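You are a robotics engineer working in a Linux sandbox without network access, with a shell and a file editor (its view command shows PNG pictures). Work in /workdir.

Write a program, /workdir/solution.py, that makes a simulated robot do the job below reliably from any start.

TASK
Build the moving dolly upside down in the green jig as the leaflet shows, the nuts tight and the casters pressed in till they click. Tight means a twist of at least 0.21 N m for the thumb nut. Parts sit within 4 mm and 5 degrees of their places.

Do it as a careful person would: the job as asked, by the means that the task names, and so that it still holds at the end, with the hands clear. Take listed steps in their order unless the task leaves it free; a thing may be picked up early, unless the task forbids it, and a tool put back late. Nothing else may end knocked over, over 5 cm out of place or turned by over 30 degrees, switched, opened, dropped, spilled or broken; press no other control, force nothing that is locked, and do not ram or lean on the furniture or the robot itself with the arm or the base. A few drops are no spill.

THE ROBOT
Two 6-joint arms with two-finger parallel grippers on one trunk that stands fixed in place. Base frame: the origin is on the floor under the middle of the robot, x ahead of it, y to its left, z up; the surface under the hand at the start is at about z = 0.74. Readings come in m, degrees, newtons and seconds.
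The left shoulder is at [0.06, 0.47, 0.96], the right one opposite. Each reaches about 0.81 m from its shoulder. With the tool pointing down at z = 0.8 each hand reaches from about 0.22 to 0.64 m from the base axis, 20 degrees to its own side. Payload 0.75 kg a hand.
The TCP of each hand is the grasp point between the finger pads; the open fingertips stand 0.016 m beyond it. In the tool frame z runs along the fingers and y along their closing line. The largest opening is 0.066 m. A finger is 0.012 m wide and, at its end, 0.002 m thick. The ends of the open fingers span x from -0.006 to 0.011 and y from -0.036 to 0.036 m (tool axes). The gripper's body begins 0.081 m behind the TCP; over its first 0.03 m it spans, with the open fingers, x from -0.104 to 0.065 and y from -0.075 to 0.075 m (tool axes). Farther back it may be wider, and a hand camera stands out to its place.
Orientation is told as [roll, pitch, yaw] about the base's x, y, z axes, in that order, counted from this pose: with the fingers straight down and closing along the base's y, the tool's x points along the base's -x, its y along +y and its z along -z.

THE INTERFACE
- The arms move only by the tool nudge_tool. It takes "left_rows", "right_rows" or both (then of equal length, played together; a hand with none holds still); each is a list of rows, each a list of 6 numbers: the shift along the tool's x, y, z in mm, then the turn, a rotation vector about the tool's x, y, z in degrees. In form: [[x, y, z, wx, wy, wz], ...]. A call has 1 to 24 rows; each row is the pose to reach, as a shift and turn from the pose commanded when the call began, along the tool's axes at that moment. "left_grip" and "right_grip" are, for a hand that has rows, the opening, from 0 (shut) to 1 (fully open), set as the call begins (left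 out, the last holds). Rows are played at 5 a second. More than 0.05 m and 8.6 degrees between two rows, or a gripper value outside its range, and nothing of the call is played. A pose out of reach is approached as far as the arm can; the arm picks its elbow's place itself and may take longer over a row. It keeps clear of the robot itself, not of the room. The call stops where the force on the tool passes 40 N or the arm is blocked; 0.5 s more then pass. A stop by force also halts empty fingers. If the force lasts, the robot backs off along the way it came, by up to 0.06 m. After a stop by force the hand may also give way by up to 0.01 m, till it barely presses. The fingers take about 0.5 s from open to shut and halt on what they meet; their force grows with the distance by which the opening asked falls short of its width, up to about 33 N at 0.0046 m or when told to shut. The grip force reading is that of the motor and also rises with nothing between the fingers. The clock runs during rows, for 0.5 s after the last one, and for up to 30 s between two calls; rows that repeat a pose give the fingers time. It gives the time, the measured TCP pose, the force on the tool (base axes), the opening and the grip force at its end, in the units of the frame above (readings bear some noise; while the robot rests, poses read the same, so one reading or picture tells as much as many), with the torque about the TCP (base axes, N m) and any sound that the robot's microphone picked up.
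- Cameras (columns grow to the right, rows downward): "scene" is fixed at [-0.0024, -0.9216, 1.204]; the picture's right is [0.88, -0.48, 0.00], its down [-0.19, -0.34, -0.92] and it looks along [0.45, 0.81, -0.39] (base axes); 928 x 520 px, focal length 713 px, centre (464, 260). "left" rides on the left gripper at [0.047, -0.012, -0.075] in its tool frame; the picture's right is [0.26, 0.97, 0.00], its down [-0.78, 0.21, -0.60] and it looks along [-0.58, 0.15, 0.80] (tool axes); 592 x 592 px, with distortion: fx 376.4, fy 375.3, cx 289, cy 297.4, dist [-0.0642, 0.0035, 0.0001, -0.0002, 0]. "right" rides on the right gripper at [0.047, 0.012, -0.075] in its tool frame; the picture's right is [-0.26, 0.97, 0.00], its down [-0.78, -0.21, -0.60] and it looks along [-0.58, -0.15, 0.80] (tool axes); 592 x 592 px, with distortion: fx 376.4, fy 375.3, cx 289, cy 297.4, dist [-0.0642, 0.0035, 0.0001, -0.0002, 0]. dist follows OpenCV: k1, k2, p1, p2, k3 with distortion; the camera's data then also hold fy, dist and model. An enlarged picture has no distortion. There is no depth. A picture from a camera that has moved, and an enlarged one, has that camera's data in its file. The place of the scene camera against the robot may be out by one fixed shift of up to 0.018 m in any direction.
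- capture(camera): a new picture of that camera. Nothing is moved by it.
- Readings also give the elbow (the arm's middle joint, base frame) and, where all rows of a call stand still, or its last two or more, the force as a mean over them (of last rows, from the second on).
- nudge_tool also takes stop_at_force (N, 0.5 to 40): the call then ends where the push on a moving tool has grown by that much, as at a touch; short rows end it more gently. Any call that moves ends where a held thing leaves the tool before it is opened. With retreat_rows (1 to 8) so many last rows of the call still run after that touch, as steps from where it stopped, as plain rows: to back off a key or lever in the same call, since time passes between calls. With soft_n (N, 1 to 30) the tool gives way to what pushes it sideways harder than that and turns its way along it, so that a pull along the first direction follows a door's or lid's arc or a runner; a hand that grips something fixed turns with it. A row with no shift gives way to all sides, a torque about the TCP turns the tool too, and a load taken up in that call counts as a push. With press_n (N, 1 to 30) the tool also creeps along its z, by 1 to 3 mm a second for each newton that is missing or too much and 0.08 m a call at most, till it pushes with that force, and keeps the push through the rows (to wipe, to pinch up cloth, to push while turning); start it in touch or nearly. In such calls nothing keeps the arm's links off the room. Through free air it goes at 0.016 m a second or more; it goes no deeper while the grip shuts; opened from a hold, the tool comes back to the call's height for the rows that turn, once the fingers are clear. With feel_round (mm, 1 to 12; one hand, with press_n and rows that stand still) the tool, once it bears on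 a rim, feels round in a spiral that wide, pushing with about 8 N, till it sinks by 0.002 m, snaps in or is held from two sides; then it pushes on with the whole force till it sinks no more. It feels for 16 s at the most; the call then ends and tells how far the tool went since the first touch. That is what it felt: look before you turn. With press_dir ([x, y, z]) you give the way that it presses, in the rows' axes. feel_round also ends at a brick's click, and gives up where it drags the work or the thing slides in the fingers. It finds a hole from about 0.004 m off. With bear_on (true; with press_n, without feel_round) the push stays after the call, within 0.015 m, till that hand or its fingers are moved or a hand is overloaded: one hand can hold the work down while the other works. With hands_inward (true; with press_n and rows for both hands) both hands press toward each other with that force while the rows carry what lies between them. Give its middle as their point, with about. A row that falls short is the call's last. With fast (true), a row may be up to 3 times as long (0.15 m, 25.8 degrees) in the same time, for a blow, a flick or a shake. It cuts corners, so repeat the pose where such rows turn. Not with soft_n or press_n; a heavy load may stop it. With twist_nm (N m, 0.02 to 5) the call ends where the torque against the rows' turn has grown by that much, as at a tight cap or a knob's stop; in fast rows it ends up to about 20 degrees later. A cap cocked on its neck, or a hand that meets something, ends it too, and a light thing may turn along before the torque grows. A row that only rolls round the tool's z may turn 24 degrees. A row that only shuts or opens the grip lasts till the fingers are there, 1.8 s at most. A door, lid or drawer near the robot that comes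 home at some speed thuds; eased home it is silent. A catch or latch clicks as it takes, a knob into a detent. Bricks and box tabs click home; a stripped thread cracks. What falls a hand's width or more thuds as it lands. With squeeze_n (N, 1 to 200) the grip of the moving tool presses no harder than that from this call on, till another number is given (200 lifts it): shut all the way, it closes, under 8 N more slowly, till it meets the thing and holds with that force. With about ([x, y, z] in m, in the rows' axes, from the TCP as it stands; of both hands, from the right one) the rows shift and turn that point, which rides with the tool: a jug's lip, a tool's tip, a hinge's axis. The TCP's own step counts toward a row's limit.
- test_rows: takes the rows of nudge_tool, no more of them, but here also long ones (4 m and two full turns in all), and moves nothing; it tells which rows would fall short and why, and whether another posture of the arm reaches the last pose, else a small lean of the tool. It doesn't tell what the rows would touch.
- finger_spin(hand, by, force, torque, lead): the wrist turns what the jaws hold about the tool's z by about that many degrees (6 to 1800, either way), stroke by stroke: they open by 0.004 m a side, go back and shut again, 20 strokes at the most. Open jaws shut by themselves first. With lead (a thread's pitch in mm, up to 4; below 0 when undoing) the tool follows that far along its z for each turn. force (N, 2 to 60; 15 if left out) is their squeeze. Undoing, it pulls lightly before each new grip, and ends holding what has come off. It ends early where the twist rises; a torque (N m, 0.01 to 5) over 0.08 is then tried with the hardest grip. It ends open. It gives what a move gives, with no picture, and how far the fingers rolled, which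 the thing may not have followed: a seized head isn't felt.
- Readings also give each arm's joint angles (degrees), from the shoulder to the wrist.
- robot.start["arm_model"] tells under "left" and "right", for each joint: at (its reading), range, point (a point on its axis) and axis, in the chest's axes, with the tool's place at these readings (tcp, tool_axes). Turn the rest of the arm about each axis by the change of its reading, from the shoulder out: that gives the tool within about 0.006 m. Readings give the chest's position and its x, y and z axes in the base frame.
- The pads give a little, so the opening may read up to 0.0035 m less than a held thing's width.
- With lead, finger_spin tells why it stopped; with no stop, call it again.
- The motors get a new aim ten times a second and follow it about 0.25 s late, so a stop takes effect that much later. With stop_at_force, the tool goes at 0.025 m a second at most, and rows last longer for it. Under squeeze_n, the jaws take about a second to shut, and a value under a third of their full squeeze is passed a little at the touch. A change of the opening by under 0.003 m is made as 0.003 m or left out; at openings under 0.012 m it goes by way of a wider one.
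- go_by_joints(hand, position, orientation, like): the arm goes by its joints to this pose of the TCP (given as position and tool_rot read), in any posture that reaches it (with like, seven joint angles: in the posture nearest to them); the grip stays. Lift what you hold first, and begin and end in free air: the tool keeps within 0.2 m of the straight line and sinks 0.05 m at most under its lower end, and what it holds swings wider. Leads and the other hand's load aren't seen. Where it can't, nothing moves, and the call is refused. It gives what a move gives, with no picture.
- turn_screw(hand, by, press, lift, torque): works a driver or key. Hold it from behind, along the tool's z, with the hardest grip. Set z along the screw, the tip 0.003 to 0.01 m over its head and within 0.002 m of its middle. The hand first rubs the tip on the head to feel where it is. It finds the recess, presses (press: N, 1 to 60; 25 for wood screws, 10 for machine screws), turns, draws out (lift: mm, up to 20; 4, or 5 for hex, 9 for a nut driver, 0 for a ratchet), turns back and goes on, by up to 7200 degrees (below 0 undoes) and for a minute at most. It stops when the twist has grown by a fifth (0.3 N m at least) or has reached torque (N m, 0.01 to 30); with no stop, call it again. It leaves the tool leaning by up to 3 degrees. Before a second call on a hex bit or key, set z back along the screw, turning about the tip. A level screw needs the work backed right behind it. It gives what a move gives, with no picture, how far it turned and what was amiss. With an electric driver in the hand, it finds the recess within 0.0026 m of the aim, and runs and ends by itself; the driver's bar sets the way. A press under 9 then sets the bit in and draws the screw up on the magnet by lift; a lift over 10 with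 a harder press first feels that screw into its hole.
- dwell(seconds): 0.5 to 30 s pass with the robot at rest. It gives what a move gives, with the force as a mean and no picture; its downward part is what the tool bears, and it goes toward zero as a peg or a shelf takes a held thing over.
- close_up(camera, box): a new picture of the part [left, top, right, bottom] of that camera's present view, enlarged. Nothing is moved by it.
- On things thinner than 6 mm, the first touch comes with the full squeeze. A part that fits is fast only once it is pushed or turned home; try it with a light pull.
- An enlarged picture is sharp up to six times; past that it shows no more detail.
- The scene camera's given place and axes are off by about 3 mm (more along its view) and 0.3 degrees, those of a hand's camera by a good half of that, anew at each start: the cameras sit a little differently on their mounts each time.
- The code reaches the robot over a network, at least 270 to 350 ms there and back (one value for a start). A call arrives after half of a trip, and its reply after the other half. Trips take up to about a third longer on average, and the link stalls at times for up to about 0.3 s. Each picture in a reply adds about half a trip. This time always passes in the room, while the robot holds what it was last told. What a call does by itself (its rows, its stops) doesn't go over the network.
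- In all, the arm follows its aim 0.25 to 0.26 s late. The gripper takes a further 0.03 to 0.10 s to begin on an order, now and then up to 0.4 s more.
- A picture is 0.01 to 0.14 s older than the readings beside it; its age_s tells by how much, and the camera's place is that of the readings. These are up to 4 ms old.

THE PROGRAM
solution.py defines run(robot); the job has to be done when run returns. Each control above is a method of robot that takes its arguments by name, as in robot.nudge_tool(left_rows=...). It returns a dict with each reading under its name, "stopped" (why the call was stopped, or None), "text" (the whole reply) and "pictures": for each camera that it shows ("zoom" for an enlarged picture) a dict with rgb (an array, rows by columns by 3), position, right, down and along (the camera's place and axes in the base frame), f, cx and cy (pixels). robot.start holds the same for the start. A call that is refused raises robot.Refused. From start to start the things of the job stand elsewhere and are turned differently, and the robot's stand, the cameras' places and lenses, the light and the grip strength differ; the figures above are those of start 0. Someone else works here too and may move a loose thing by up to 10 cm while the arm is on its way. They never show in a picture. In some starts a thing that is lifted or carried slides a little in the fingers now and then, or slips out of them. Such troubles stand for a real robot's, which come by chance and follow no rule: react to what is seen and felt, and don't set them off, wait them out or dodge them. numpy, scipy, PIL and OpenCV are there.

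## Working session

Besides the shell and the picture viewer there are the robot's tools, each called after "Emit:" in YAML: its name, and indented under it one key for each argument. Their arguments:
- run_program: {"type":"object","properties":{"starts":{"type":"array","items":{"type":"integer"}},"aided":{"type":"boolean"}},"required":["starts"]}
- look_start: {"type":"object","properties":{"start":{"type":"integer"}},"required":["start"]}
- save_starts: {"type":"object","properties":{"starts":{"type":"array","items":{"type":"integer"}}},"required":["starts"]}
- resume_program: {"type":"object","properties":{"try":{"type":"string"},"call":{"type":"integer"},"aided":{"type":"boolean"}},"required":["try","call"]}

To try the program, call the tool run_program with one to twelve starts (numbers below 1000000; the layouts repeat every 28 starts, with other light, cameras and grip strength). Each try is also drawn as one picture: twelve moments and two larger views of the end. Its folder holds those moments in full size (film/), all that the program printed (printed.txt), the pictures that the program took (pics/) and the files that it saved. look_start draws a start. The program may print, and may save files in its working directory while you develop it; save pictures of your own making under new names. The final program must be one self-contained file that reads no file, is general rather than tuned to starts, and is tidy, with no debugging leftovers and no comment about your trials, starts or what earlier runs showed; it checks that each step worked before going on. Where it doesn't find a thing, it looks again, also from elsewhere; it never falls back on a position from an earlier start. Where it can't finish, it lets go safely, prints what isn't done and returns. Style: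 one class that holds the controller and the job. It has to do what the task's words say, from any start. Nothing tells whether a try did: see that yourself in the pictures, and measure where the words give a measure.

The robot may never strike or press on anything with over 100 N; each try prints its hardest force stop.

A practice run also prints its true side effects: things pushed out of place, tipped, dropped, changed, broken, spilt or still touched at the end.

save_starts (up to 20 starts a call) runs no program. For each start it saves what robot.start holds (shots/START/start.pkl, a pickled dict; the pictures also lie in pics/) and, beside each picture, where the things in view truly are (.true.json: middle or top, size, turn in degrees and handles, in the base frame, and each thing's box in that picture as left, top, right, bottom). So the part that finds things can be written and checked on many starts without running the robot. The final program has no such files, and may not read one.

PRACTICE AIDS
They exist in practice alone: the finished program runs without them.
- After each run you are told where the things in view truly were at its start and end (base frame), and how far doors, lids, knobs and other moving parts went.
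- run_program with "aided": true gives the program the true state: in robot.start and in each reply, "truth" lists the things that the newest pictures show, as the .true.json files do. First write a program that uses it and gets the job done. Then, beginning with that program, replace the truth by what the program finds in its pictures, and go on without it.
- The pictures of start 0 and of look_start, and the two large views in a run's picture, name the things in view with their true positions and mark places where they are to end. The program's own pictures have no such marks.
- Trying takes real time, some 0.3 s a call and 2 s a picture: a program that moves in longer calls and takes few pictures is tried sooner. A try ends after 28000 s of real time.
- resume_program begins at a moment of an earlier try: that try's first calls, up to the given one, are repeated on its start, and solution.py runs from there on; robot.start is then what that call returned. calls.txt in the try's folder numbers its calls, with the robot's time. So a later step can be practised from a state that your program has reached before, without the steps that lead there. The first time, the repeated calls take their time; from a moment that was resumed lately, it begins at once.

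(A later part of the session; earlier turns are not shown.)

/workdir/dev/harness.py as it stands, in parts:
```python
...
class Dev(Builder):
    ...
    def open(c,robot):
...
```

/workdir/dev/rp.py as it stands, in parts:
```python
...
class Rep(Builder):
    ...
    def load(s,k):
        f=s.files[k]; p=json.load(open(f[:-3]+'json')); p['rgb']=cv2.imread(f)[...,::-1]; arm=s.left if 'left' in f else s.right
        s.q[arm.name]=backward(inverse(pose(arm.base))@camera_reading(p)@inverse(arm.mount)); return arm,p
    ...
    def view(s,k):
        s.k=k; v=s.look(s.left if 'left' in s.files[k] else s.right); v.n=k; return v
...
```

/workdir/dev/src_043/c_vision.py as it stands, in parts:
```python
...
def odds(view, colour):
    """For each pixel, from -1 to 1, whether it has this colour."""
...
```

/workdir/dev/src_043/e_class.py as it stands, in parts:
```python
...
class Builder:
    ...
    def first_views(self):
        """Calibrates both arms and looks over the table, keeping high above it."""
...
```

View /workdir/m.png

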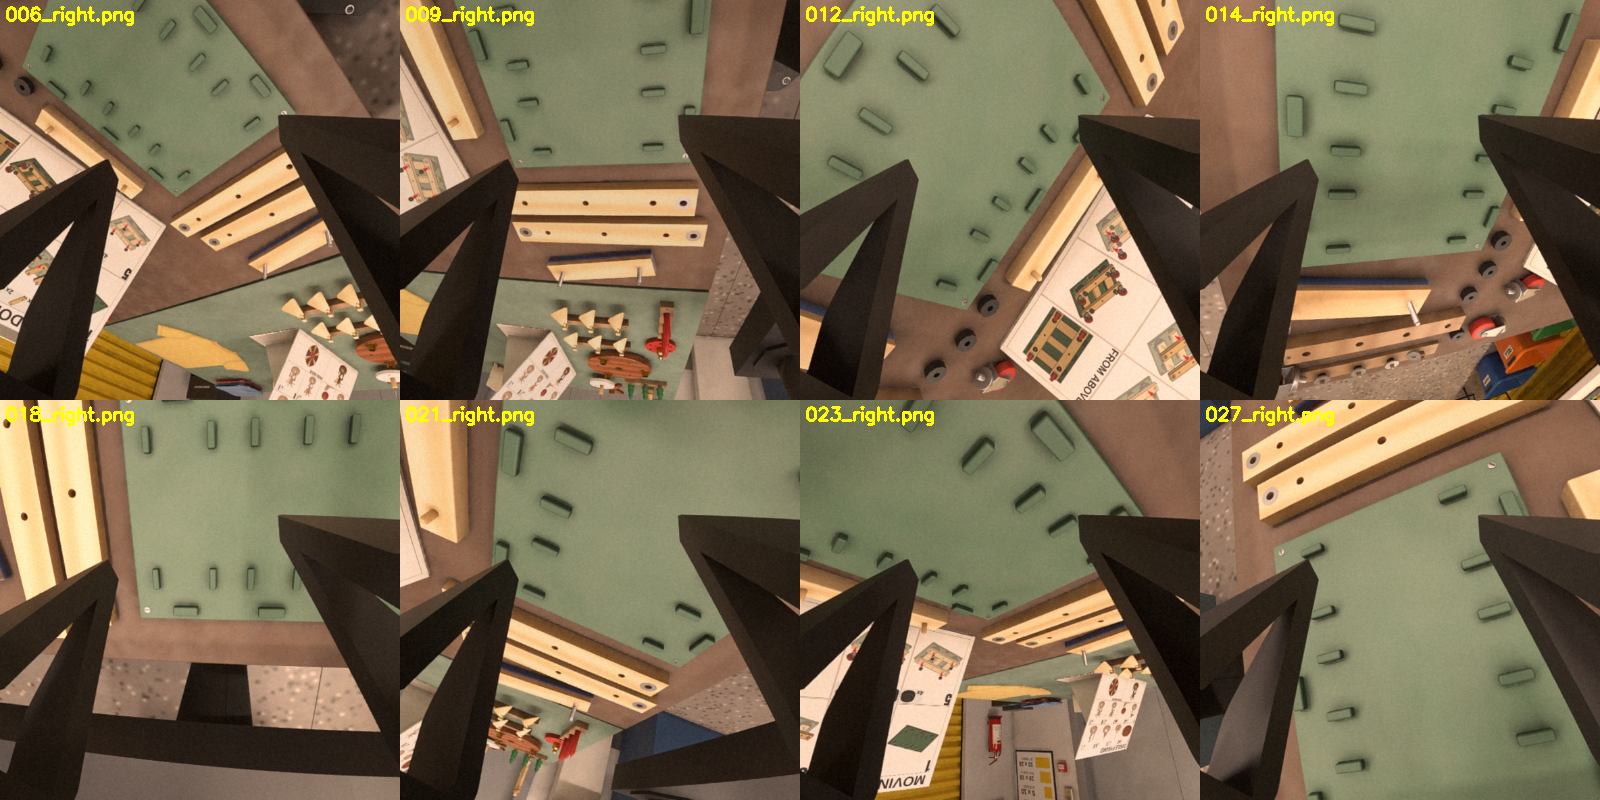

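```bash
cd /workdir; sed -n 140,420p dev/src/e_class.py
```

```text
        start = self.tool(arm)
        step = step_to(frame, start)
        count = int(max(norm(step[:3]), 200 * norm(step[3:])) / stride) + 1
        frames = moved(start, np.arange(1, count + 1)[:, None] / count * step)
        return self.play(arm, joints_for(arm, frames), grip, **options)

    def ramp(self, arm, tool, pivot, opening, up=Z):
        """A way down to a pose on which the hand also swings a little about a point.

        The swing keeps all large joints sliding, so that their friction cannot deflect that point.
        Returns the postures as a function of heights and of a step to the side.
        """
        def frames(swings, heights, aside):
            return moved(moved(pose(pivot), aside), np.concatenate(np.broadcast_arrays(
                heights[:, None] * up, np.clip(heights, 0, 20)[:, None] * swings), -1)) @ pose(-pivot) @ tool

        swings = rad(0.22) * circle(1, 0, sides=12)
        start, end = (frames(swings, np.array([height]), np.zeros(6)) for height in (18.0, 0.0))
        change = np.abs(joints_for(arm, start) - joints_for(arm, end))[:, :3] / rad([0.9, 1.8, 1.8])
        room = np.minimum(hand_gap(self.room(), start, opening), 4)
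        best = swings[np.argmin(strain(joints_for(arm, start)) / 4 - 3 * np.minimum(change, 1.3).min(1) - room)]
        return lambda heights, aside=np.zeros(6): joints_for(arm, frames(best, np.array(heights, float), aside))

    def follow(self, arm, path, gain=0.8, **options):
        """Plays a path that ends in free air and learns how far the arm falls short; if far, it starts afresh."""
        self.play(arm, path, **options)
        self.note("follow", step_to(self.tool(arm), tool_frame(arm, path[-1])))
        if norm(step_to(self.tool(arm), tool_frame(arm, path[-1]))[:3]) > 12:
            self.anchor(arm)
            arm.trim = np.zeros(6)
            self.glide(arm, tool_frame(arm, path[-1]), 4)
        arm.trim = arm.trim + gain * (path[-1] - self.joints(arm))

    def room(self, *without):
        """The relief of all that stands on the table."""
        things = [thing for thing in self.things if not among(thing, without + tuple(arm.held for arm in self.arms))]
        key = [(id(thing), thing.frame.tobytes()) for thing in things]
        self.rooms = [entry for entry in self.rooms if entry[0] != key][-1:] + [
            next((entry for entry in self.rooms if entry[0] == key), None) or (key, relief(things))]
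        return self.rooms[-1][1]

    def gaps(self, arm, tools, opening):
        """The clearance of the hand, and of what it holds, at each pose."""
        room = self.room()
        gaps = hand_gap(room, tools, opening)
        if arm.held:
            gaps = np.minimum(gaps, clearance(room, carry(tools @ arm.inside, arm.held.form.hull)).min(1))
        return gaps

    def go(self, arm, goal, grip=None):
        """Moves to a posture by a way that clears the room."""
        start, opening = self.joints(arm), max(grip or 0, self.opening(arm))
        count = int(np.abs(goal - start).max() / rad(2)) + 3
        line = tool_frame(arm, np.linspace(start, goal, count))
        points = HAND_POINTS + opening * HAND_WAYS
        if arm.held:
            points = np.r_[points, carry(arm.inside, arm.held.form.hull)]
        lowest = carry(line, points)[..., 2].min(1)
        inward = unit((arm.shoulder + arm.errors[:3] - line[:, :3, 3]) * [1, 1, 0])
        bulge = np.sin(np.linspace(0, np.pi, count))[:, None].clip(0) ** 0.5 * inward
        wanted = min(15, self.gaps(arm, line[[0, -1]], opening).min() - 1)
        best = -np.inf, None
        for floor, pull in DETOURS:
            high = shifted(line, np.maximum(floor - lowest, 0)[:, None] * Z + pull * bulge)
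            way = np.r_[[start], np.clip(joints_for(arm, high), LOWEST, HIGHEST), [goal]]
            fine = self.paced(arm, way, 7)
            gaps = self.gaps(arm, tool_frame(arm, fine), opening)
            from_ends = np.minimum(np.arange(len(fine)), np.arange(len(fine))[::-1])
            spare = (gaps - np.minimum(15, wanted + 2 * from_ends)).min()
            if spare > best[0] + 1:
                best = spare, way, gaps.min()
            if spare >= 0:
                break
        if best[2] < min(wanted, 2):
            raise Trouble(f"the {arm.name} arm has no clear way")
        arm.trim = np.zeros(6)
        self.play(arm, self.paced(arm, best[1], 28 if arm.held else 38), grip)

    @staticmethod
    def paced(arm, way, stride):
        """Postures along a way, a row apart, starting and ending gently."""
        frames = tool_frame(arm, way)
        steps = step_to(frames[1:], frames[:-1])
        effort = np.maximum(norm(steps[:, :3], axis=1), 290 * norm(steps[:, 3:], axis=1))
        effort = np.maximum(effort, 200 * np.abs(np.diff(way, axis=0)).max(1)) + 1e-6
        done = np.r_[0, np.cumsum(effort)]
        speed = np.ones(int(done[-1] / stride) + 2)
        speed[[0, -1]] = 0.5
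        marks = np.cumsum(speed) / speed.sum() * done[-1]
        return np.stack([np.interp(marks, done, column) for column in way.T], 1)

    # ------------------------------------------------------------ looking

    def look(self, arm):
        picture = self.call("capture", camera=arm.name)["pictures"][arm.name]
        view = develop(picture)
        view.joints, view.opening, view.arm = self.joints(arm), self.opening(arm), arm.name
        self.mount_view(arm, view)
        colour = table_colour(view)
        view.table = arm.table = arm.table if colour is None else colour
        return view

    def mount_view(self, arm, view):
        """Gives a view its place and masks the fingers and the leaflet."""
        fingers = [part(side, view.opening).corners for part in (finger_blade, finger_root) for side in (-1, 1)]
        margin = 3 if arm.sightings else 14
        view.blind = view.outside | silhouette(seen_from(view, inverse(arm.fingers)), fingers, margin)
        view.frame = camera_frame(arm, view.joints)
        view.backdrop = silhouette(view, [carry(thing.frame, thing.form.corners) for thing in self.all("leaflet")], 0)

    def vantage(self, arm, target, distance, along=-Z, roll=None):
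        """A posture, clear of everything, from which the camera shows the target between the fingertips and the top."""
        count, along = 2000, unit(np.asarray(along, float))
        sight = unit(along + 0.5 * self.dice.standard_normal((count, 3)) * self.dice.random((count, 1)))
        farther = 1 + 0.6 * self.dice.random(count) ** 3
        axes = about(sight, self.dice.uniform(-np.pi, np.pi, count)) @ swing(unit(np.array([0, -0.33, 1])), sight)
        tools = pose(target - distance * farther[:, None] * sight, axes) @ arm.fingers
        joints = joints_for(arm, tools)
        cost = strain(joints) + 12 * (1 - sight @ along) + 5 * farther + 0.3 * np.abs(joints - self.joints(arm)).max(1)
        if roll is not None:
            cost += 2 * (joints[:, 5] - roll) ** 2
        for group in np.array_split(np.argsort(cost), 10):
            good = group[(self.gaps(arm, tools[group], WIDE) > 15) & (cost[group] < 40)]
            if len(good):
                return joints[good[0]]
        raise Trouble(f"the {arm.name} arm cannot get a view")

    def view_of(self, arm, target, distance, along=-Z, roll=None):
        self.go(arm, self.vantage(arm, np.asarray(target, float), distance, along, roll), None if arm.held else WIDE)
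        return self.look(arm)

    def park(self, arm):
        rest = rad([10 * arm.side, -35, 125, 0, 85, 0])
        if np.abs(self.joints(arm) - rest).max() > rad(5):
            self.go(arm, rest)

    def use(self, arm):
        """Gets the other arm out of the way."""
        self.park(self.left if arm is self.right else self.right)

    def sight_jig(self, arm, view):
        """Finds the jig in a view and corrects the arm's errors by it. Returns whether it did."""
        def apparent(errors):
            return step_to(view.frame @ inverse(camera_frame(arm, view.joints, errors)), np.eye(4))

        rates = slopes(apparent, arm.errors, 1e-4 * ERROR_SPREAD)
        spread = rates @ arm.doubt @ rates.T + loose(1.5, 1.5, 0.2, 0.2)
        frame = np.eye(4)
        if np.trace(spread[:3, :3]) > 30:
            frame = search(JIG, frame, [view], spread, colour_maps(JIG, [view]), rounds=14, count=240)
        found = fit(JIG, frame, [view], spread, prior=np.eye(4), reaches=(14, 9, 5, 3), slack=0)
        self.note("jig", found.quality, found.count, step_to(frame, np.eye(4)), step_to(found.frame, np.eye(4)))
        if found.quality < 0.45 or found.count < 150:
            return False
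        noise = inverse(found.information / 3 + 1e-3 * inverse(spread)) + loose(0.3, 0.3, 0.05, 0.05)
        arm.sightings.append(SimpleNamespace(joints=view.joints, relative=inverse(view.frame) @ found.frame,
                                             frame=np.eye(4), scale=np.linalg.cholesky(inverse(noise)).T))
        adjust(arm)
        return True

    def sight_fingers(self, arm, views):
        """Finds where the fingers are from the camera: they alone stay dark in all views."""
        blades = shape([finger_blade(side, views[0].opening) for side in (-1, 1)], 20)
        blades.edges = blades.edges[blades.edges[:, [2, 5]].max(1) > 0]
        view = seen_from(views[0], arm.mount)
        view.tone, view.blind = np.minimum(np.max([v.tone for v in views], 0), 175), view.outside
        found = fit(blades, np.eye(4), [view], loose(2, 2, 0.1, 0.1), reaches=(28, 16, 8, 4), slack=0)
        self.note("fingers", found.quality, found.frame)
        arm.fingers = inverse(arm.mount) @ found.frame
        adjust(arm)

    def calibrate(self, arm):
        """Looks at the jig from many postures to learn the arm's errors. Returns the views."""
        self.use(arm)
        views = []
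        for x, y, distance, lean, roll in JIG_VIEWS:
            along = [lean[0], arm.side * lean[1], -1]
            views.append(self.view_of(arm, [x, y * arm.side, 0], distance, along, rad(roll) * arm.side))
            self.sight_jig(arm, views[-1])
        if len(arm.sightings) < 5:
            raise Trouble(f"the {arm.name} camera does not find the jig")
        self.sight_fingers(arm, views)
        for view in views:
            self.mount_view(arm, view)
        return views

    # ------------------------------------------------------------ finding things

    def add(self, kind, frame, form=None, score=1.0):
        thing = SimpleNamespace(kind=kind, form=form or FORMS[kind], frame=frame, home=None, score=score, setbacks=0)
        self.things.append(thing)
        return thing

    def all(self, kind):
        return [thing for thing in self.things if thing.kind == kind]

    def forget(self, thing):
        self.things = [other for other in self.things if other is not thing]

    def visible(self, *without):
        """The things that can hide others."""
        return [thing for thing in self.things
                if thing.kind in FORMS and thing.kind != "leaflet" and not among(thing, without)]

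    def known(self, *without):
        return self.visible(*without) + self.all("leaflet")

    def survey(self):
        """Finds everything on the table, but for washers, which other parts may hide."""
        self.take_stock(self.first_views())
        for kind in [kind for kind in GRIPS if kind != "washer"]:
            for thing in self.all(kind):
                if thing.score < 0.5:
                    with suppress(Lost):
                        self.relocate(thing, doubtful=True)
            with suppress(Lost):
                while len(self.all(kind)) < COUNTS[kind]:
                    self.discover(kind)

    def first_views(self):
        """Calibrates both arms and looks over the table, keeping high above it."""
        unknown = self.add("unknown", np.eye(4), shape([block(720, 1200, 0, 75, (70, 0)), solid(
            [[x, y, z] for y in (-300, 300) for x, z in ((190, 0), (335, 290), (460, 290), (460, 0))])], 200))
        far_end = [block(800, 120, 0, 90, (70, 600)), block(800, 60, 0, 200, (70, 640))]
        self.add("neighbour", np.eye(4), shape(far_end, 200))
        self.add("jig", np.eye(4)).home = np.eye(4)
        for arm in self.arms:
            self.anchor(arm)
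        views = self.calibrate(self.right)
        shoulder = shoulder_frame(self.right, self.right.errors)
        self.add("pedestal", pose(shoulder[:3, 3]), shape([block(220, 2000, -300, -35)], 200))
        views.append(self.view_of(self.right, [280, -40, 90], 400, [1, 0.2, -0.8]))
        views += self.tour(self.right, 320)
        self.left.errors[:6] = step_to(shoulder @ pose(self.left.base - self.right.base), pose(self.left.shoulder))
        self.left.doubt[:6, :6] = loose(20, 15, 0.5, 2)
        views += self.calibrate(self.left)[:4] + self.tour(self.left, 340)
        self.forget(unknown)
        return views

    def take_stock(self, views):
        """Finds the leaflet, the table's edges, the fixtures and the parts in some views."""
        leaflet = find_leaflet(views)
        self.note("leaflet", leaflet.frame, leaflet.quality)
        self.add("leaflet", leaflet.frame)
        for view in views:
            self.mount_view(self.left if view.arm == "left" else self.right, view)
        self.table = table_top(views) & (self.room(*self.visible())[::PLAN_STEP, ::PLAN_STEP, 0] <= 0)
        self.area = cv2.dilate(np.uint8(self.table), np.ones((7, 7), np.uint8)) > 0
        for kind, count in COUNTS.items():
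            enough = SURE if kind in GRIPS else 0.25
            for found in sightings(kind, views, self.area, (0,), self.known(), count)[:count]:
                if found.score > enough and plausible(FORMS[kind], found.frame, self.known()):
                    self.add(kind, found.frame, score=found.score)
                    self.note(kind, found.frame, found.score)
        for rack in self.all("rack"):
            rack.home = rack.frame
        for kind in GRIPS:
            while len(self.all(kind)) < COUNTS[kind]:
                found = self.seek(kind, views, self.area, self.known())
                if found.score < (SURE if kind == "washer" else 0.25):
                    break
                self.add(kind, found.frame, score=found.score)
                self.note(kind, found.frame, found.score)

    def tour(self, arm, distance):
        """Views of an arm's side of the table."""
        self.use(arm)
        return [self.view_of(arm, [x, y, 0], distance) for x, y in TOURS[arm.name]]

    def views_around(self, centre, distance, spread):
        """Three views of a place, by the arm on its side of the table."""
        arm = self.left if centre[1] > 110 else self.right
        self.use(arm)
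        views = []
        for k in range(3):
            way = about(Z, 2.1 * k + self.dice.uniform(0, 0.7)) @ X
            target = np.clip(centre + spread * way, [-170, -440, 0], [380, 450, 50])
            views.append(self.view_of(arm, target, distance, 0.35 * way - Z, rad(80 * k - 80)))
        return views

    def near(self, thing, views):
```

```bash
cd /workdir; cat dev/src/c_vision.py
```

```text
# ---------------------------------------------------------------- pictures

SIDE = 640
# How well a shape must fit to count as found, and to count as still there.
SURE, SEEN = 0.42, 0.35


def develop(picture):
    """A hand camera's picture without its distortion."""
    focal = picture["f"]
    lens = np.array([[focal, 0, picture["cx"]], [0, picture["fy"], picture["cy"]], [0, 0, 1]])
    ideal = np.array([[focal, 0, SIDE / 2], [0, focal, SIDE / 2], [0, 0, 1]])
    columns, rows = cv2.initUndistortRectifyMap(lens, np.array(picture["dist"], float), None, ideal,
                                                (SIDE, SIDE), cv2.CV_32FC1)
    rgb = np.ascontiguousarray(picture["rgb"])
    outside = (np.minimum(columns, rows) < 3) | (columns > rgb.shape[1] - 4) | (rows > rgb.shape[0] - 4)
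    rgb = cv2.remap(rgb, columns, rows, cv2.INTER_CUBIC, borderMode=cv2.BORDER_REPLICATE)
    tone = np.uint8(cv2.GaussianBlur(15.7 * np.sqrt(rgb.astype(np.float32) + 8), (0, 0), 0.6))
    return SimpleNamespace(rgb=rgb, tone=tone, focal=focal, outside=outside, blind=outside, backdrop=False, odds={})


def camera_reading(picture):
    axes = np.array([picture["right"], picture["down"], picture["along"]]).T
    return pose(1000 * np.array(picture["position"]), Rotation.from_matrix(axes).as_matrix())


def seen_from(view, frame):
    """The same picture with its camera somewhere else."""
    return SimpleNamespace(**{**vars(view), "frame": frame})


def project(view, points):
    local = (points - view.frame[:3, 3]) @ view.frame[:3, :3]
    return local[..., :2] / np.maximum(local[..., 2:], 4) * view.focal + SIDE / 2


def lookup(image, pixels):
    index = np.clip(np.rint(pixels), 0, SIDE - 1).astype(int)
    return image[index[..., 1], index[..., 0]]


def in_clear(view, pixels):
    """Which pixels lie in the picture and off the fingers."""
    return (np.abs(pixels - SIDE / 2) < SIDE / 2).all(1) & ~lookup(view.blind, pixels)


def silhouette(view, corner_sets, margin):
    """The pixels covered by convex bodies."""
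    mask = np.zeros((SIDE, SIDE), np.uint8)
    for corners in corner_sets:
        depth = (corners - view.frame[:3, 3]) @ view.frame[:3, 2] - 5
        near, far = depth < 0, depth >= 0
        share = depth[far][:, None] / (depth[far][:, None] - depth[near])
        cuts = corners[far][:, None] + share[..., None] * (corners[near] - corners[far][:, None])
        if far.any():
            pixels = project(view, np.r_[corners[far], cuts.reshape(-1, 3)])
            cv2.fillConvexPoly(mask, cv2.convexHull(np.rint(pixels).astype(np.int32)), 1)
    return cv2.dilate(mask, np.ones((2 * margin + 1,) * 2, np.uint8)) > 0


def hidden(bodies, points, eye):
    """Which points the bodies hide from the eye."""
    hit = np.zeros(len(points), bool)
    for body in bodies:
        height = points @ body.planes[:, :3].T + body.planes[:, 3] + 0.2
        rate = (eye - points) @ body.planes[:, :3].T
        share = -height / np.where(np.abs(rate) < 1e-9, 1e-9, rate)
        hit |= np.where(rate < 0, share, 0).max(1) < np.where(rate >= 0, share, 1).min(1)
    return hit


def outline(view, form, frame, others=(), step=5):
    """Points along the edges of a shape that the view should show."""
    eye, edges = spot(inverse(frame), view.frame[:3, 3]), form.edges
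    first, second = (((eye - edges[:, :3]) * edges[:, k:k + 3]).sum(1) > 0 for k in (6, 9))
    edges = edges[(first != second) | (first & (edges[:, 12] > 0))]
    run = edges[:, 3:6] - edges[:, :3]
    nearest = np.clip(((eye - edges[:, :3]) * run).sum(1) / (run * run).sum(1), 0, 1)[:, None]
    sight = edges[:, :3] + (nearest + 0.5) / 2 * run - eye
    length = norm(np.cross(run, unit(sight)), axis=1) * view.focal / norm(sight, axis=1) + 1e-6
    marks = np.arange(step / 2, length.sum(), step)
    index = np.searchsorted(np.cumsum(length), marks)
    share = ((np.cumsum(length)[index] - marks) / length[index])[:, None]
    points = edges[index, :3] + share * run[index]
    world = carry(frame, points)
    pixels = project(view, world)
    along = unit(project(view, carry(frame, points + 0.1 * unit(run[index]))) - pixels)
    keep = ((world - view.frame[:3, 3]) @ view.frame[:3, 2] > 15) & ~lookup(view.blind, pixels)
    keep &= (np.abs(pixels - SIDE / 2) < SIDE / 2 - 2).all(1)
    keep[keep] = ~hidden(form.bodies, points[keep], eye)
    for other in others:
        back = inverse(other.frame)
        keep[keep] = ~hidden(other.form.bodies, carry(back, world[keep]), spot(back, view.frame[:3, 3]))
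    return SimpleNamespace(points=points[keep], pixels=pixels[keep], across=along[keep][:, ::-1] * [1, -1])


def nearby_edges(view, line, reach):
    """For each outline point, offsets and weights of the three strongest edges across it."""
    if not len(line.points):
        return np.zeros((0, 3)), np.zeros((0, 3))
    track = line.pixels[:, None] + line.across[:, None] * np.arange(-reach - 1, reach + 2)[:, None]
    along = (line.across[:, ::-1] * [1, -1])[:, None]
    tones = sum(cv2.remap(view.tone, (track + side * along).astype(np.float32), None, cv2.INTER_LINEAR,
                          borderMode=cv2.BORDER_REPLICATE) / 3 for side in (-1.2, 0, 1.2))
    slope = norm(tones[:, 2:] - tones[:, :-2], axis=2) / 2
    before, middle, after = slope[:, :-2], slope[:, 1:-1], slope[:, 2:]
    peak = (middle >= before) & (middle > after) & (middle > 2.5) & ~lookup(view.blind, track[:, 2:-2])
    offset = np.arange(1 - reach, reach) + (before - after) / 2 / np.minimum(before - 2 * middle + after, -1e-3)
    weight = np.where(peak, middle / (middle + 10), 0)
    best = np.argsort(-weight, 1)[:, :3]
    return np.take_along_axis(offset * peak, best, 1), np.take_along_axis(weight, best, 1)


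def fit(form, frame, views, spread, others=(), prior=None, reaches=(9, 5, 3), slack=0.7):
    """Moves a shape until its edges lie on those of the pictures.

    spread is the covariance of its pose about the prior; slack is how far, in mm, each camera
    may be off. Returns the pose, the share of edges that agree, their number and the information.
    """
    prior = frame if prior is None else prior
    count = len(views)
    stiffness = np.zeros((6 + 2 * count,) * 2)
    stiffness[:6, :6] = 4 * inverse(spread)
    focus = [view.focal / norm(view.frame[:3, 3] - frame[:3, 3]) for view in views]
    stiffness[6:, 6:] = np.diag(4 / (slack * np.repeat(focus, 2) + 1e-3) ** 2)
    drift = np.zeros((count, 2))
    for reach in reaches:
        lines = [outline(view, form, frame, others, max(2.0, min(5.0, form.size * scale / 25)))
                 for view, scale in zip(views, focus)]
        for line, shift in zip(lines, drift):
            line.pixels = line.pixels + shift
        found = [nearby_edges(view, line, reach) for view, line in zip(views, lines)]
        for blur in np.geomspace(reach / 2, max(reach / 5, 0.6), 5):
            matrix = stiffness.copy()
            pull = stiffness @ np.r_[step_to(prior, frame), -drift.ravel()]
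            agree = []
            for k, (view, line, (offset, weight)) in enumerate(zip(views, lines, found)):
                world = carry(frame, line.points)
                pixels = project(view, world)
                miss = offset - ((pixels + drift[k] - line.pixels) * line.across).sum(1)[:, None]
                weight = weight * np.exp(-0.5 * (miss / blur) ** 2)
                total = weight.sum(1)
                miss, total = (weight * miss).sum(1) / (total + 1e-9), total / (total + 0.15)
                rate = ((project(view, world + 0.01 * np.eye(3)[:, None]) - pixels) * line.across).sum(2).T * 100
                rows = np.zeros((len(world), len(pull)))
                rows[:, :6] = np.c_[rate, np.cross(world - frame[:3, 3], rate)]
                rows[:, 6 + 2 * k:8 + 2 * k] = line.across
                matrix += rows.T @ (rows * total[:, None])
                pull += rows.T @ (total * miss)
                agree.append(total)
            step = np.linalg.solve(matrix, pull)
            frame, drift = moved(frame, step[:6]), drift + step[6:].reshape(-1, 2)
    agree = np.concatenate(agree)
    return SimpleNamespace(frame=frame, quality=agree.sum() / (len(agree) + 5), count=len(agree),
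                           information=(matrix - stiffness)[:6, :6])


def refine(form, frame, views, spread, others=(), reaches=(9, 5, 3), slack=0):
    """Fits a shape near a pose, reaching farther if it fits badly; a nut's corners may be turned any way."""
    starts, best = frame @ TWISTS if form is FORMS["nut"] else [frame], SimpleNamespace(quality=-1.0)
    for wider, farther in ((1, ()), (4, (2 * reaches[0],))):
        if best.quality < 0.55:
            fits = [fit(form, start, views, wider * spread, others, None, farther + reaches, slack) for start in starts]
            found = max(fits, key=lambda found: found.quality)
            best = found if found.quality > best.quality + 0.04 else best
    return best


def table_colour(view):
    """The usual colour of the bare table in a view, or None if it shows too little of it."""
    ground = np.array([[x, y, 0.0] for x in range(-190, 220, 6) for y in range(-470, 480, 6)])
    pixels = project(view, ground)
    colours = np.log(lookup(view.rgb, pixels[in_clear(view, pixels)]) + 6.0)
    red, green, blue = colours.T
    colours = colours[(np.abs(red - green - 0.2) < 0.15) & (np.abs(red - blue - 0.3) < 0.25) & (green < 5.25)]
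    if len(colours) < 200:
        return None
    alike = (np.abs(colours[:, 1] - np.arange(4, 5.25, 0.03)[:, None]) < 0.09)
    return np.median(colours[alike[alike.sum(1).argmax()]], 0)


def odds(view, colour):
    """For each pixel, from -1 to 1, whether it has this colour."""
    if not view.odds:
        small = cv2.resize(np.float32(view.rgb), None, fx=0.5, fy=0.5, interpolation=cv2.INTER_AREA)
        red, green, blue = (np.log(cv2.GaussianBlur(channel, (0, 0), 0.4) + 6) - float(level)
                            for channel, level in zip(cv2.split(small), view.table))
        plain = np.minimum((0.27 - green + red) / 0.04, (0.3 - red + green) / 0.1)
        grey = np.minimum((blue - red - 0.11) / 0.06, plain)
        bright = (green - 0.27) / 0.1
        table = np.minimum(np.minimum(-grey, plain), -bright)
        cast = float(view.table[1] - view.table[0])
        values = {"green": np.minimum(green - red + cast - 0.06, green - blue + 0.15) / 0.06,
                  "red": (red - green - 0.3) / 0.12,
                  "wood": np.minimum(bright, plain),
                  "oak": np.minimum(np.minimum(green - 0.12, 0.64 - green) / 0.1, plain),
                  "tan": np.maximum(np.minimum((red - blue - 0.08) / 0.05, (green - 0.03) / 0.08), np.minimum(grey, 0)),
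                  "grey": grey,
                  "steel": np.minimum(np.maximum(grey, np.minimum(-0.1, -0.6 * table)), (0.4 - red + green) / 0.1),
                  "dark": np.minimum(grey, (0.1 - green) / 0.1),
                  "paper": np.clip(np.minimum(grey, bright), 0, 1) - np.clip(table, 0, 1),
                  "table": table}
        view.odds.update({name: np.int8(100 * np.clip(value, -1, 1)) for name, value in values.items()})
    return cv2.resize(view.odds[colour] * np.float32(0.01), (SIDE, SIDE)) * ~(view.blind | view.backdrop)


def covered(view, things, above):
    """The pixels taken up by the parts of things that are higher than some level."""
    corner_sets = [carry(thing.frame, body.corners) for thing in things for body in thing.form.bodies]
    return silhouette(view, [np.maximum(c, [-np.inf, -np.inf, above]) for c in corner_sets if c[:, 2].max() > above], 1)


def cover(form, frames, views, maps):
    """How much of each pose's skin falls on pixels of the right colour, as an area in mm^2."""
    total = np.zeros(len(frames))
    for colour, images in maps.items():
        mine = form.colours == colour
        points = carry(frames, form.points[mine])
        normals = form.normals[mine] @ np.swapaxes(frames[:, :3, :3], 1, 2)
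        for view, image in zip(views, images):
            sight = view.frame[:3, 3] - points
            distance = norm(sight, axis=2)
            facing = np.maximum((sight * normals).sum(2), 0) * distance.mean() ** 2 / distance ** 3
            total += (facing * lookup(image, project(view, points))).sum(1)
    return total * form.spacing ** 2 / len(views)


def colour_maps(form, views, others=(), above=0):
    """For each colour of a shape and each view, the odds where no other thing is in the way."""
    twins = [other for other in others if other.form is form and not form.long]
    free = [~covered(view, others, above) & ~covered(view, twins, 0) for view in views]
    return {colour: [cv2.GaussianBlur(odds(view, colour) * mask, (0, 0), 2) for view, mask in zip(views, free)]
            for colour in set(form.colours) - {"None"}}


def search(form, frame, views, spread, maps, rounds=8, count=160):
    """Finds the pose near the given one whose skin best covers its colours in the pictures."""
    dice = np.random.default_rng(0)
    mean, cloud, stiffness = np.zeros(6), spread, inverse(spread)
    for _ in range(rounds):
        steps = mean + dice.standard_normal((count, 6)) @ np.linalg.cholesky(cloud).T
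        steps[0] = mean
        score = cover(form, moved(frame, steps), views, maps)
        score -= 0.003 * abs(score.max()) * ((steps @ stiffness) * steps).sum(1)
        best = steps[np.argsort(-score)[:count // 8]]
        cloud = 0.7 * (best - mean).T @ (best - mean) / len(best) + 0.15 * cloud
        mean = best.mean(0)
    return moved(frame, mean)


def loose(shift, lift, tilt, yaw):
    """A pose covariance from its spreads in mm and degrees."""
    return np.diag(np.r_[shift, shift, lift, rad([tilt, tilt, yaw])] ** 2)


def shown(view, form, frame):
    """The area, in pixels, that a shape takes up in the clear part of a view."""
    points = carry(frame, form.points)
    sight, pixels = view.frame[:3, 3] - points, project(view, points)
    facing = np.maximum((sight * (form.normals @ frame[:3, :3].T)).sum(1), 0) / norm(sight, axis=1) ** 3
    clear = in_clear(view, pixels) & (sight @ view.frame[:3, 2] < 0)
    return (facing * clear).sum() * (form.spacing * view.focal) ** 2


def best_views(views, form, frame, count):
    areas = np.array([shown(view, form, frame) for view in views])
    return [views[k] for k in np.argsort(-areas)[:count] if areas[k] > max(0.12 * areas.max(), 100)]


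def likeness(form, frame, views, maps):
    """From -1 to 1, how well the colours at a pose agree with the shape."""
    full = {colour: [np.abs(image) for image in images] for colour, images in maps.items()}
    return cover(form, frame[None], views, maps)[0] / (cover(form, frame[None], views, full)[0] + 10)


def beyond_doubt(form):
    """The score at which a match ends the search; long parts look much alike."""
    return 0.6 if form.long else 0.5


def likeliest(*matches):
    return max(matches, key=lambda found: found.score, default=SimpleNamespace(score=0.0))


def match(form, guesses, views, spread, others, pivot=(0, 0, 0)):
    """The best fit of a shape from groups of guessed poses; its score joins edges and colours.

    A bar's plain underside fits any piece of wood, so it counts for less.
    """
    first = guesses[0][0]
    views = best_views(views, form, first, 4)
    if not views:
        return likeliest()
    near = neighbours(form, first, others)
    maps = colour_maps(form, views, near, max(carry(first, form.corners)[:, 2].max() - 3, 0))
    groups, fits = [(group, cover(form, group, views, maps)) for group in guesses], []

    def scored(frame, doubt, prior):
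        found = fit(form, frame, views, doubt, near, prior, (14,) * int(form.long) + (7, 5, 3, 3))
        found.score = found.quality * np.clip(likeness(form, found.frame, views, maps) + 0.6, 0, 1)
        found.score *= plausible(form, found.frame, others) * (0.6 if form.long and found.frame[2, 2] < -0.85 else 1)
        return found

    for attempt in range(3):
        for group, rank in groups:
            if np.isfinite(rank.max()):
                guess = group[rank.argmax()].copy()
                rank[norm(step_to(group, guess)[:, 3:], axis=1) < 0.5] = -np.inf
                doubt = pivoted(spread, guess[:3, :3] @ pivot)
                if form.long:
                    fits.append(scored(guess, doubt, guess))
                if not form.long or guess[2, 2] > 0.5:
                    fits.append(scored(search(form, guess, views, doubt, maps, 6, 64), doubt, guess))
        best = likeliest(*fits)
        if best.score > beyond_doubt(form) + 0.06 or best.score < 0.2:
            break
        if form is FORMS["caster"]:
            groups += [(group, cover(form, group, views, maps)) for group in best.frame @ FORKS[attempt::2]]
    if form.long and best.frame[2, 2] < 0.9:
        best = likeliest(best, scored(best.frame @ OVERTURNED, spread, None))
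    if form.long and best.frame[2, 3] < 1.5 and 0.9 < best.frame[2, 2] < np.cos(rad(1.5)):
        flat = scored(levelled(best.frame), loose(3, 1, 0.3, 2), None)
        return flat if flat.score > best.score - 0.1 else best
    return best


def match_edges(form, guesses, views, spread, others):
    """The best fit by edges alone, for bare metal that mirrors the colours around it."""
    views, near = best_views(views, form, guesses[0], 4), neighbours(form, guesses[0], others)
    fits = [fit(form, guess, views, spread, near) for guess in guesses if views]
    for found in fits:
        found.score = 0.9 * found.quality * plausible(form, found.frame, others)
    return likeliest(*fits)


def neighbours(form, frame, others):
    return [other for other in others if other.kind != "leaflet" and touching(other, frame[:3, 3], form.size + 70)]


def pivoted(spread, lever):
    """A pose covariance whose turns are about a point this far from the origin."""
    change = np.eye(6)
    change[:3, 3:] = np.cross(np.eye(3), lever)
    return change @ spread @ change.T


def touching(thing, point, gap):
    """Whether a point is within some gap of a thing's bounding box."""
    local = spot(inverse(thing.frame), point)
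    return norm(local - np.clip(local, thing.form.corners.min(0), thing.form.corners.max(0))) < gap


def depth_in(thing, points):
    """How deep each point lies in a thing; below zero outside it."""
    local = carry(inverse(thing.frame), points)
    return np.max([-(local @ body.planes[:, :3].T + body.planes[:, 3]).max(1) for body in thing.form.bodies], 0)


def gap_between(thing, other):
    return min(-depth_in(a, carry(b.frame, b.form.hull)).max() for a, b in ((thing, other), (other, thing)))


# Where other parts have rings that could pass for a washer.
RINGS = {"washer": [(0, 0, 0)], "nut": [(0, 0, 0)], "board": [(-SOCKET_Y, 0, BOARD), (SOCKET_Y, 0, BOARD)],
         "caster": [(0, 0, 4), AXLE - 3 * Y, AXLE + 3 * Y]}


def plausible(form, frame, others):
    """From 0 to 1, whether a shape can be at a pose: steadily borne, inside nothing, and not already known."""
    middle, points = form.points.mean(0), carry(frame, np.r_[form.points, form.hull])
    place, borne, share = spot(frame, middle), points[:, 2] < 4, 1.0
    core = carry(frame, form.points - min(5, form.size / 13) * form.normals)
    for other in others:
        if touching(other, place, form.size + 20):
            twin = other.form is form and norm(spot(other.frame, middle) - place) < 15
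            if twin or other.score > SURE and (depth_in(other, core) > 1.5).mean() > 0.25:
                return 0.0
            for at in RINGS.get(other.kind, ()) if form is FORMS["washer"] else ():
                share *= np.interp(norm(spot(other.frame, at) - place), [4, 8, 20, 22], [0, 0.7, 0.7, 1])
            borne |= depth_in(other, points) > -4
    footing = ((points[borne] - place) @ circle(1, 0).T).max(0, initial=-np.inf).min()
    return (points[:, 2].min() > -6) * share * (1.0 if footing > (0 if form.long else -form.size) else 0.6)


CORNER = np.array([-330.0, -620.0])
CELLS = (800, 1260)
PLAN_STEP = 3
PLAN = np.stack(np.meshgrid(*(np.arange(0, n, PLAN_STEP) + c for n, c in zip(CELLS, CORNER)), indexing="ij"), -1)


def cell_of(points):
    """The index into the plan under some points."""
    return tuple(np.clip((points[..., :2] - CORNER) / PLAN_STEP, 0, np.array(PLAN.shape[:2]) - 1).astype(int).T)


def plan(views, colour, height):
    """A colour's odds laid onto a level plane and averaged, steep near views counting most."""
    total, weights = -0.005, 0.005
    for view in views:
        lens = np.array([[view.focal, 0, SIDE / 2], [0, view.focal, SIDE / 2], [0, 0, 1]]) @ view.frame[:3, :3].T
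        mapping = lens @ np.c_[PLAN_STEP * Y, PLAN_STEP * X, np.r_[CORNER, height] - view.frame[:3, 3]]
        flags = cv2.INTER_LINEAR | cv2.WARP_INVERSE_MAP
        value, seen = (cv2.warpPerspective(np.float32(image), mapping, PLAN.shape[1::-1], flags=flags)
                       for image in (odds(view, colour), ~view.blind))
        eye, along = view.frame[:3, 3], view.frame[:3, 2]
        x, y, z = np.float32(PLAN[:, :1, 0] - eye[0]), np.float32(PLAN[:1, :, 1] - eye[1]), float(height - eye[2])
        squared, ahead = x * x + y * y + z * z, x * along[0] + y * along[1] + z * along[2] > 0
        weight = ahead * (z * z / squared) ** 2 * 300 ** 2 / np.maximum(squared, 200 ** 2)
        total, weights = total + weight * value, weights + weight * seen
    return total / weights


def footprints(image, length, width, area):
    """The places (score, x, y, yaw) where a bar, or a disc if there is no length, best stands out in a plan."""
    reach = int((length or width) / 2 / PLAN_STEP) + 6
    x, y = PLAN_STEP * np.mgrid[-reach:reach + 1, -reach:reach + 1]
    best, heading = np.zeros(image.shape, np.float32), np.zeros(image.shape)
    for yaw in rad(np.arange(0, 180, 5)) if length else [0]:
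        u, v = x * np.cos(yaw) + y * np.sin(yaw), y * np.cos(yaw) - x * np.sin(yaw)
        out = np.maximum(np.abs(u) - length / 2, np.abs(v) - width / 2) if length else np.hypot(u, v) - width / 2
        inside, around = out < 0, (out > 2) & (out < 11)
        kernel = np.float32(inside / inside.sum() - 0.5 * around / around.sum())
        score = cv2.filter2D((image + 1) / 2, -1, kernel, borderType=cv2.BORDER_CONSTANT) * area
        best, heading = np.maximum(best, score), np.where(score > best, yaw, heading)
    places = []
    while len(places) < 30 and best.max() > 0.15:
        cell = np.unravel_index(best.argmax(), best.shape)
        places.append((best[cell], *PLAN[cell], heading[cell]))
        along = (PLAN - PLAN[cell]) @ about(Z, heading[cell])[:2, :2]
        best[np.hypot(np.maximum(np.abs(along[..., 0]) - length / 2, 0), along[..., 1]) < 0.75 * width] = 0
    return places


# For each kind: its colour, the length and width of its footprint, and that footprint's heights.
LOOKS = {"board": ("wood", 320, 50, (BOARD,)), "rail": ("wood", 206, 52, (BAR,)), "slat": ("wood", 210, 40, (BAR,)),
         "rack": ("oak", 285, 40, (RACK_TOP,)), "holder": ("tan", 250, 36, (6,)),
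         "caster": ("red", 0, 46, (20, 36)), "nut": ("dark", 0, 29, (12,)), "washer": ("grey", 0, 26, (2, 15))}
CASTER_RESTS = ((about(X, rad(93.5)), 14), (about(X, rad(-93.5)), 14), (about(Y, rad(52)), 25))
# The poses of a caster that leave its wheel where it is.
FORKS = np.array([pose(AXLE, about(Y, rad(np.arange(0, 360, 15) + 7.5 * k)) @ about(Z, np.pi * side)) @ pose(-AXLE)
                  for side in (0, 1) for k in (0, 1)])
OVERTURNED = pose(BAR * Z, about(X, np.pi))
TWISTS = pose(np.zeros(3), about(Z, rad([0, -12, 12])))


def slants(angles):
    """The level orientation, and those tilted by some angles all round."""
    return turn(np.vstack([np.zeros(3)] + [circle(rad(angle), 0, sides=8) for angle in angles]))


def rolled(kind, angles):
    """The poses of a bar that lies over the table's origin, rolled about its length by some angles."""
    form, axes = FORMS[kind], about(X, rad(angles))
    return pose(-np.c_[(axes @ form.points.mean(0))[:, :2], (axes[:, 2] @ form.corners.T).min(1)], axes)


def guesses_for(kind, x, y, yaw, level, height, askew):
    """Groups of poses in which a kind may rest at a place, and their spread."""
    yaws = about(Z, rad(np.arange(0, 360, 12)))
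    if kind == "caster":
        rests = CASTER_RESTS + ((np.eye(3), RACK_TOP + AXLE[2] - level),) * askew
        groups = [pose([x, y, level + lift] - yaws @ rest @ AXLE, yaws @ rest) for rest, lift in rests]
        return groups, loose(3, 4, 12 + 8 * askew, 8)
    if kind == "nut":
        rests = [pose([[x, y, level + NUT]]), pose([[x, y, level + NUT]], about(X, np.pi)),
                 pose([x, y, level + 14], yaws @ about(X, np.pi / 2))]
        return [rest @ twist for rest in rests for twist in TWISTS], loose(3, 1 + 3 * askew, 2 + 15 * askew, 6)
    if kind == "washer":
        return [pose([x, y, level + height], slants((25, 55) if askew else (25,)))], loose(3, 4, 12, 1)
    if askew:
        tilts = np.array([about(Y, rad(pitch)) @ about(X, rad(roll))
                          for pitch in (-12, -6, 0, 6, 12) for roll in (-30, -15, 0, 15, 30)])
        shifts = pose([[0, aside, lift] for aside in (-10, 0, 10) for lift in (0, JIG_TOP)])
        beds = pose([x, y, 0], about(Z, yaw)) @ shifts
        toppled = (beds @ rolled(kind, [90, -90, 130, -130])[:, None]).reshape(-1, 1, 4, 4)
        return [pose([x, y, level + height], about(Z, yaw) @ tilts) @ pose(-height * Z), *toppled], loose(6, 6, 6, 3)
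    return [pose([[x, y, level]], about(Z, yaw))], loose(4, 0.7, 0.5, 2)


def sightings(kind, views, area, levels, others, count, askew=False):
    """The best matches of a kind within an area of the plan, resting on one of the levels."""
    colour, length, width, heights = LOOKS[kind]
    places = [(*place, level, height) for level in levels for height in heights
              for place in footprints(plan(views, colour, level + height), length, width, area)]
    rivals = [other for other in others if (kind, other.kind) != ("washer", "holder")]
    alike = [other for other in others if other.form.long and colour in other.form.colours]

    def promise(place):
        score, x, y, yaw = place[:4]
        explained = any(touching(other, [x, y, middle_of(other)[2]], 12)
                        and abs(other.frame[:3, 1] @ about(Z, yaw)[:, 0]) < 0.2 for other in alike)
        return score / (1 + explained)

    found, tried, pivot = [], [], AXLE * (kind == "caster")
    for score, x, y, yaw, level, height in sorted(places, key=promise, reverse=True):
        top = [x, y, level + height + 3 * (height < 8)]
        taken = any(touching(other, top, 1 + 6 * (other.form.size < 20)) for other in rivals
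                    if other.kind != "jig" and (kind != "caster" or other.kind == "caster"))
        if taken or any(np.hypot(x - a, y - b) < 0.6 * width for a, b in tried):
            continue
        tried.append((x, y))
        guesses, spread = guesses_for(kind, x, y, yaw, level, height, askew)
        found.append(match(FORMS[kind], guesses, views, spread, others, pivot))
        if sum(match.score > beyond_doubt(FORMS[kind]) for match in found) == count or len(found) == count + 6:
            break
    return sorted(found, key=lambda match: -match.score)


def joined(things):
    """Several things as one shape, as far as fitting needs it."""
    edges, bodies = [], []
    for thing in things:
        old, axes = thing.form.edges, thing.frame[:3, :3].T
        edges.append(np.c_[carry(thing.frame, old[:, :3]), carry(thing.frame, old[:, 3:6]),
                           old[:, 6:9] @ axes, old[:, 9:12] @ axes, old[:, 12]])
        bodies += [SimpleNamespace(planes=body.planes @ inverse(thing.frame)) for body in thing.form.bodies]
    return SimpleNamespace(edges=np.vstack(edges), bodies=bodies, size=JIG.size)


def top_of(thing):
    return carry(thing.frame, thing.form.corners)[:, 2].max()


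def middle_of(thing):
    return spot(thing.frame, thing.form.points.mean(0))


def table_top(views):
    """The cells of the plan that lie between the table's near, right and left edges."""
    bare, x, y = plan(views, "table", 0), PLAN[:, 0, 0], PLAN[0, :, 1]

    def rise(profile, places, allowed):
        return places[np.argmax(np.convolve(profile, np.repeat([1, -1], 6), "same") - 99 * ~allowed)]

    lengthwise, across = bare[:, np.abs(y) < 400].mean(1), bare[np.abs(x) < 170].mean(0)
    near = rise(lengthwise, x, (x < -160) & (x > -300))
    right, left = rise(across, y, (y < -450) & (y > -600)), rise(-across, y, (y > 500) & (y < 620))
    return (PLAN[..., 0] > near) & (PLAN[..., 1] > right) & (PLAN[..., 1] < left)


def find_leaflet(views):
    form = FORMS["leaflet"]
    guesses = pose([[x, y, 0] for x in range(180, 320, 15) for y in range(-160, 161, 20)])
    views = sorted(views, key=lambda view: -shown(view, form, pose([240, 0, 0])))[:8]
    maps = colour_maps(form, views)
    frame = search(form, guesses[cover(form, guesses, views, maps).argmax()], views, loose(15, 0.1, 0.1, 4), maps)
    return fit(form, frame, views, loose(8, 0.3, 0.3, 2), reaches=(20, 12, 7, 4), slack=1.5)
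```

```bash
cd /workdir; cat > /tmp/a.py <<'E'
import sys; sys.path.insert(0,'/workdir/dev')
from rp import *
class R2(Rep):
    def note(s,*w): print(*map(fmt,w))
b=R2('045_start74')
try: V=b.first_views()
except Exception as e: print(e)
b=R2('045_start74')
ims=[]
for k in range(8):
    v=b.view(k); print(k,np.exp(v.table).round(), v.frame[:3,3].round())
    o=odds(v,'green'); ims.append(cv2.resize(np.uint8(127+120*o),(400,400)))
cv2.imwrite('m.png',np.vstack([np.hstack(ims[i:i+4]) for i in range(0,len(ims),4)]))
E
python3 /tmp/a.py; grep -n "ERROR_SPREAD" -A3 dev/src/d_arm.py | head -40; python3 -c "
import json
for s in (74,71,79):
    for t in json.load(open(f'/workdir/shots/{s}/pics/000_scene.true.json')):
        if 'jig' in str(t): print(t)
import pickle
for s in (74,71,79,0):
    st=pickle.load(open(f'/workdir/shots/{s}/start.pkl','rb')); print(st['chest position'], st['arm_model']['right']['point'][1])
"
```

```text
jig 0.42 677 [-332.6 659.5 -29.8 | 1.31 0.69 43.99] [7.3 0.2 -2.3 | -3.91 -3.36 -1.69]
jig 0.39 1108 [1245.4 -663.3 79.7 | 0.64 -0.97 -75.46] [0.7 -0.3 5.2 | 0.91 1.11 1.67]
jig 0.16 607 [-844.7 -55.5 -5.4 | -1.90 0.36 28.59] [0.2 0.8 -2.0 | -0.42 -1.53 -0.37]
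jig 0.28 408 [-698.0 318.6 21.6 | -0.30 0.18 31.06] [-2.1 0.7 -0.4 | -2.49 -0.47 0.06]
jig 0.40 589 [-390.0 641.0 38.1 | 0.20 -1.75 34.85] [3.7 3.3 -0.5 | -1.86 -1.17 -0.67]
jig 0.23 813 [889.1 -186.8 65.9 | -1.44 1.95 -43.40] [-0.8 3.1 -3.9 | 0.85 -0.03 0.64]
jig 0.18 1075 [743.4 -703.3 67.3 | 1.77 -0.99 -53.78] [0.7 2.6 -2.0 | 0.32 -1.07 0.52]
jig 0.13 736 [-737.8 79.4 40.2 | -0.19 0.57 23.34] [-1.0 0.6 2.2 | 0.84 -1.26 -0.43]
the right camera does not find the jig
0 [145. 110.  87.] [-184.  -63.  357.]
1 [133. 103.  81.] [ -70. -102.  306.]
2 [128.  96.  77.] [-110.  -98.  227.]
3 [143. 109.  87.] [-112.  -26.  218.]
4 [164. 123.  98.] [ -5. -30. 299.]
5 [148. 112.  89.] [  29. -167.  190.]
6 [157. 146. 117.] [-154. -168.  167.]
7 [152. 113.  89.] [ 44. -72. 218.]
60:ERROR_SPREAD = np.r_[200, 200, 40, rad([0.4, 0.4, 20]), rad([0.01, 1, 1, 3, 3, 3]),
61-                     rad([0.01, 0.5, 0.5, 0.3, 0.3, 0.01]), 1, 1, 0.6, 0.6, 0.6, rad([0.2, 0.2, 0.2])]
62-
63-
--
105:        miss, rates = misses(arm.errors), slopes(misses, arm.errors, 1e-4 * ERROR_SPREAD)
106-        weight = np.repeat(1 / (1 + (miss.reshape(-1, 6) ** 2).sum(1) / 30), 6)
107-        weight = np.maximum(weight, 1.0 if rounds_done < 2 else 0.0)
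108:        matrix = rates.T @ (rates * weight[:, None]) + np.diag(ERROR_SPREAD ** -2)
109:        arm.errors = arm.errors - np.linalg.solve(matrix, rates.T @ (weight * miss) + arm.errors / ERROR_SPREAD ** 2)
110-    arm.doubt = inverse(matrix)
111-
112-
[-0.0001, 0.0, 0.9599] [0.06, -0.47, 0.0]
[-0.0, -0.0001, 0.96] [0.06, -0.47, 0.0]
[-0.0002, 0.0, 0.96] [0.06, -0.47, 0.0]
[0.0001, 0.0001, 0.96] [0.06, -0.47, 0.0]
```

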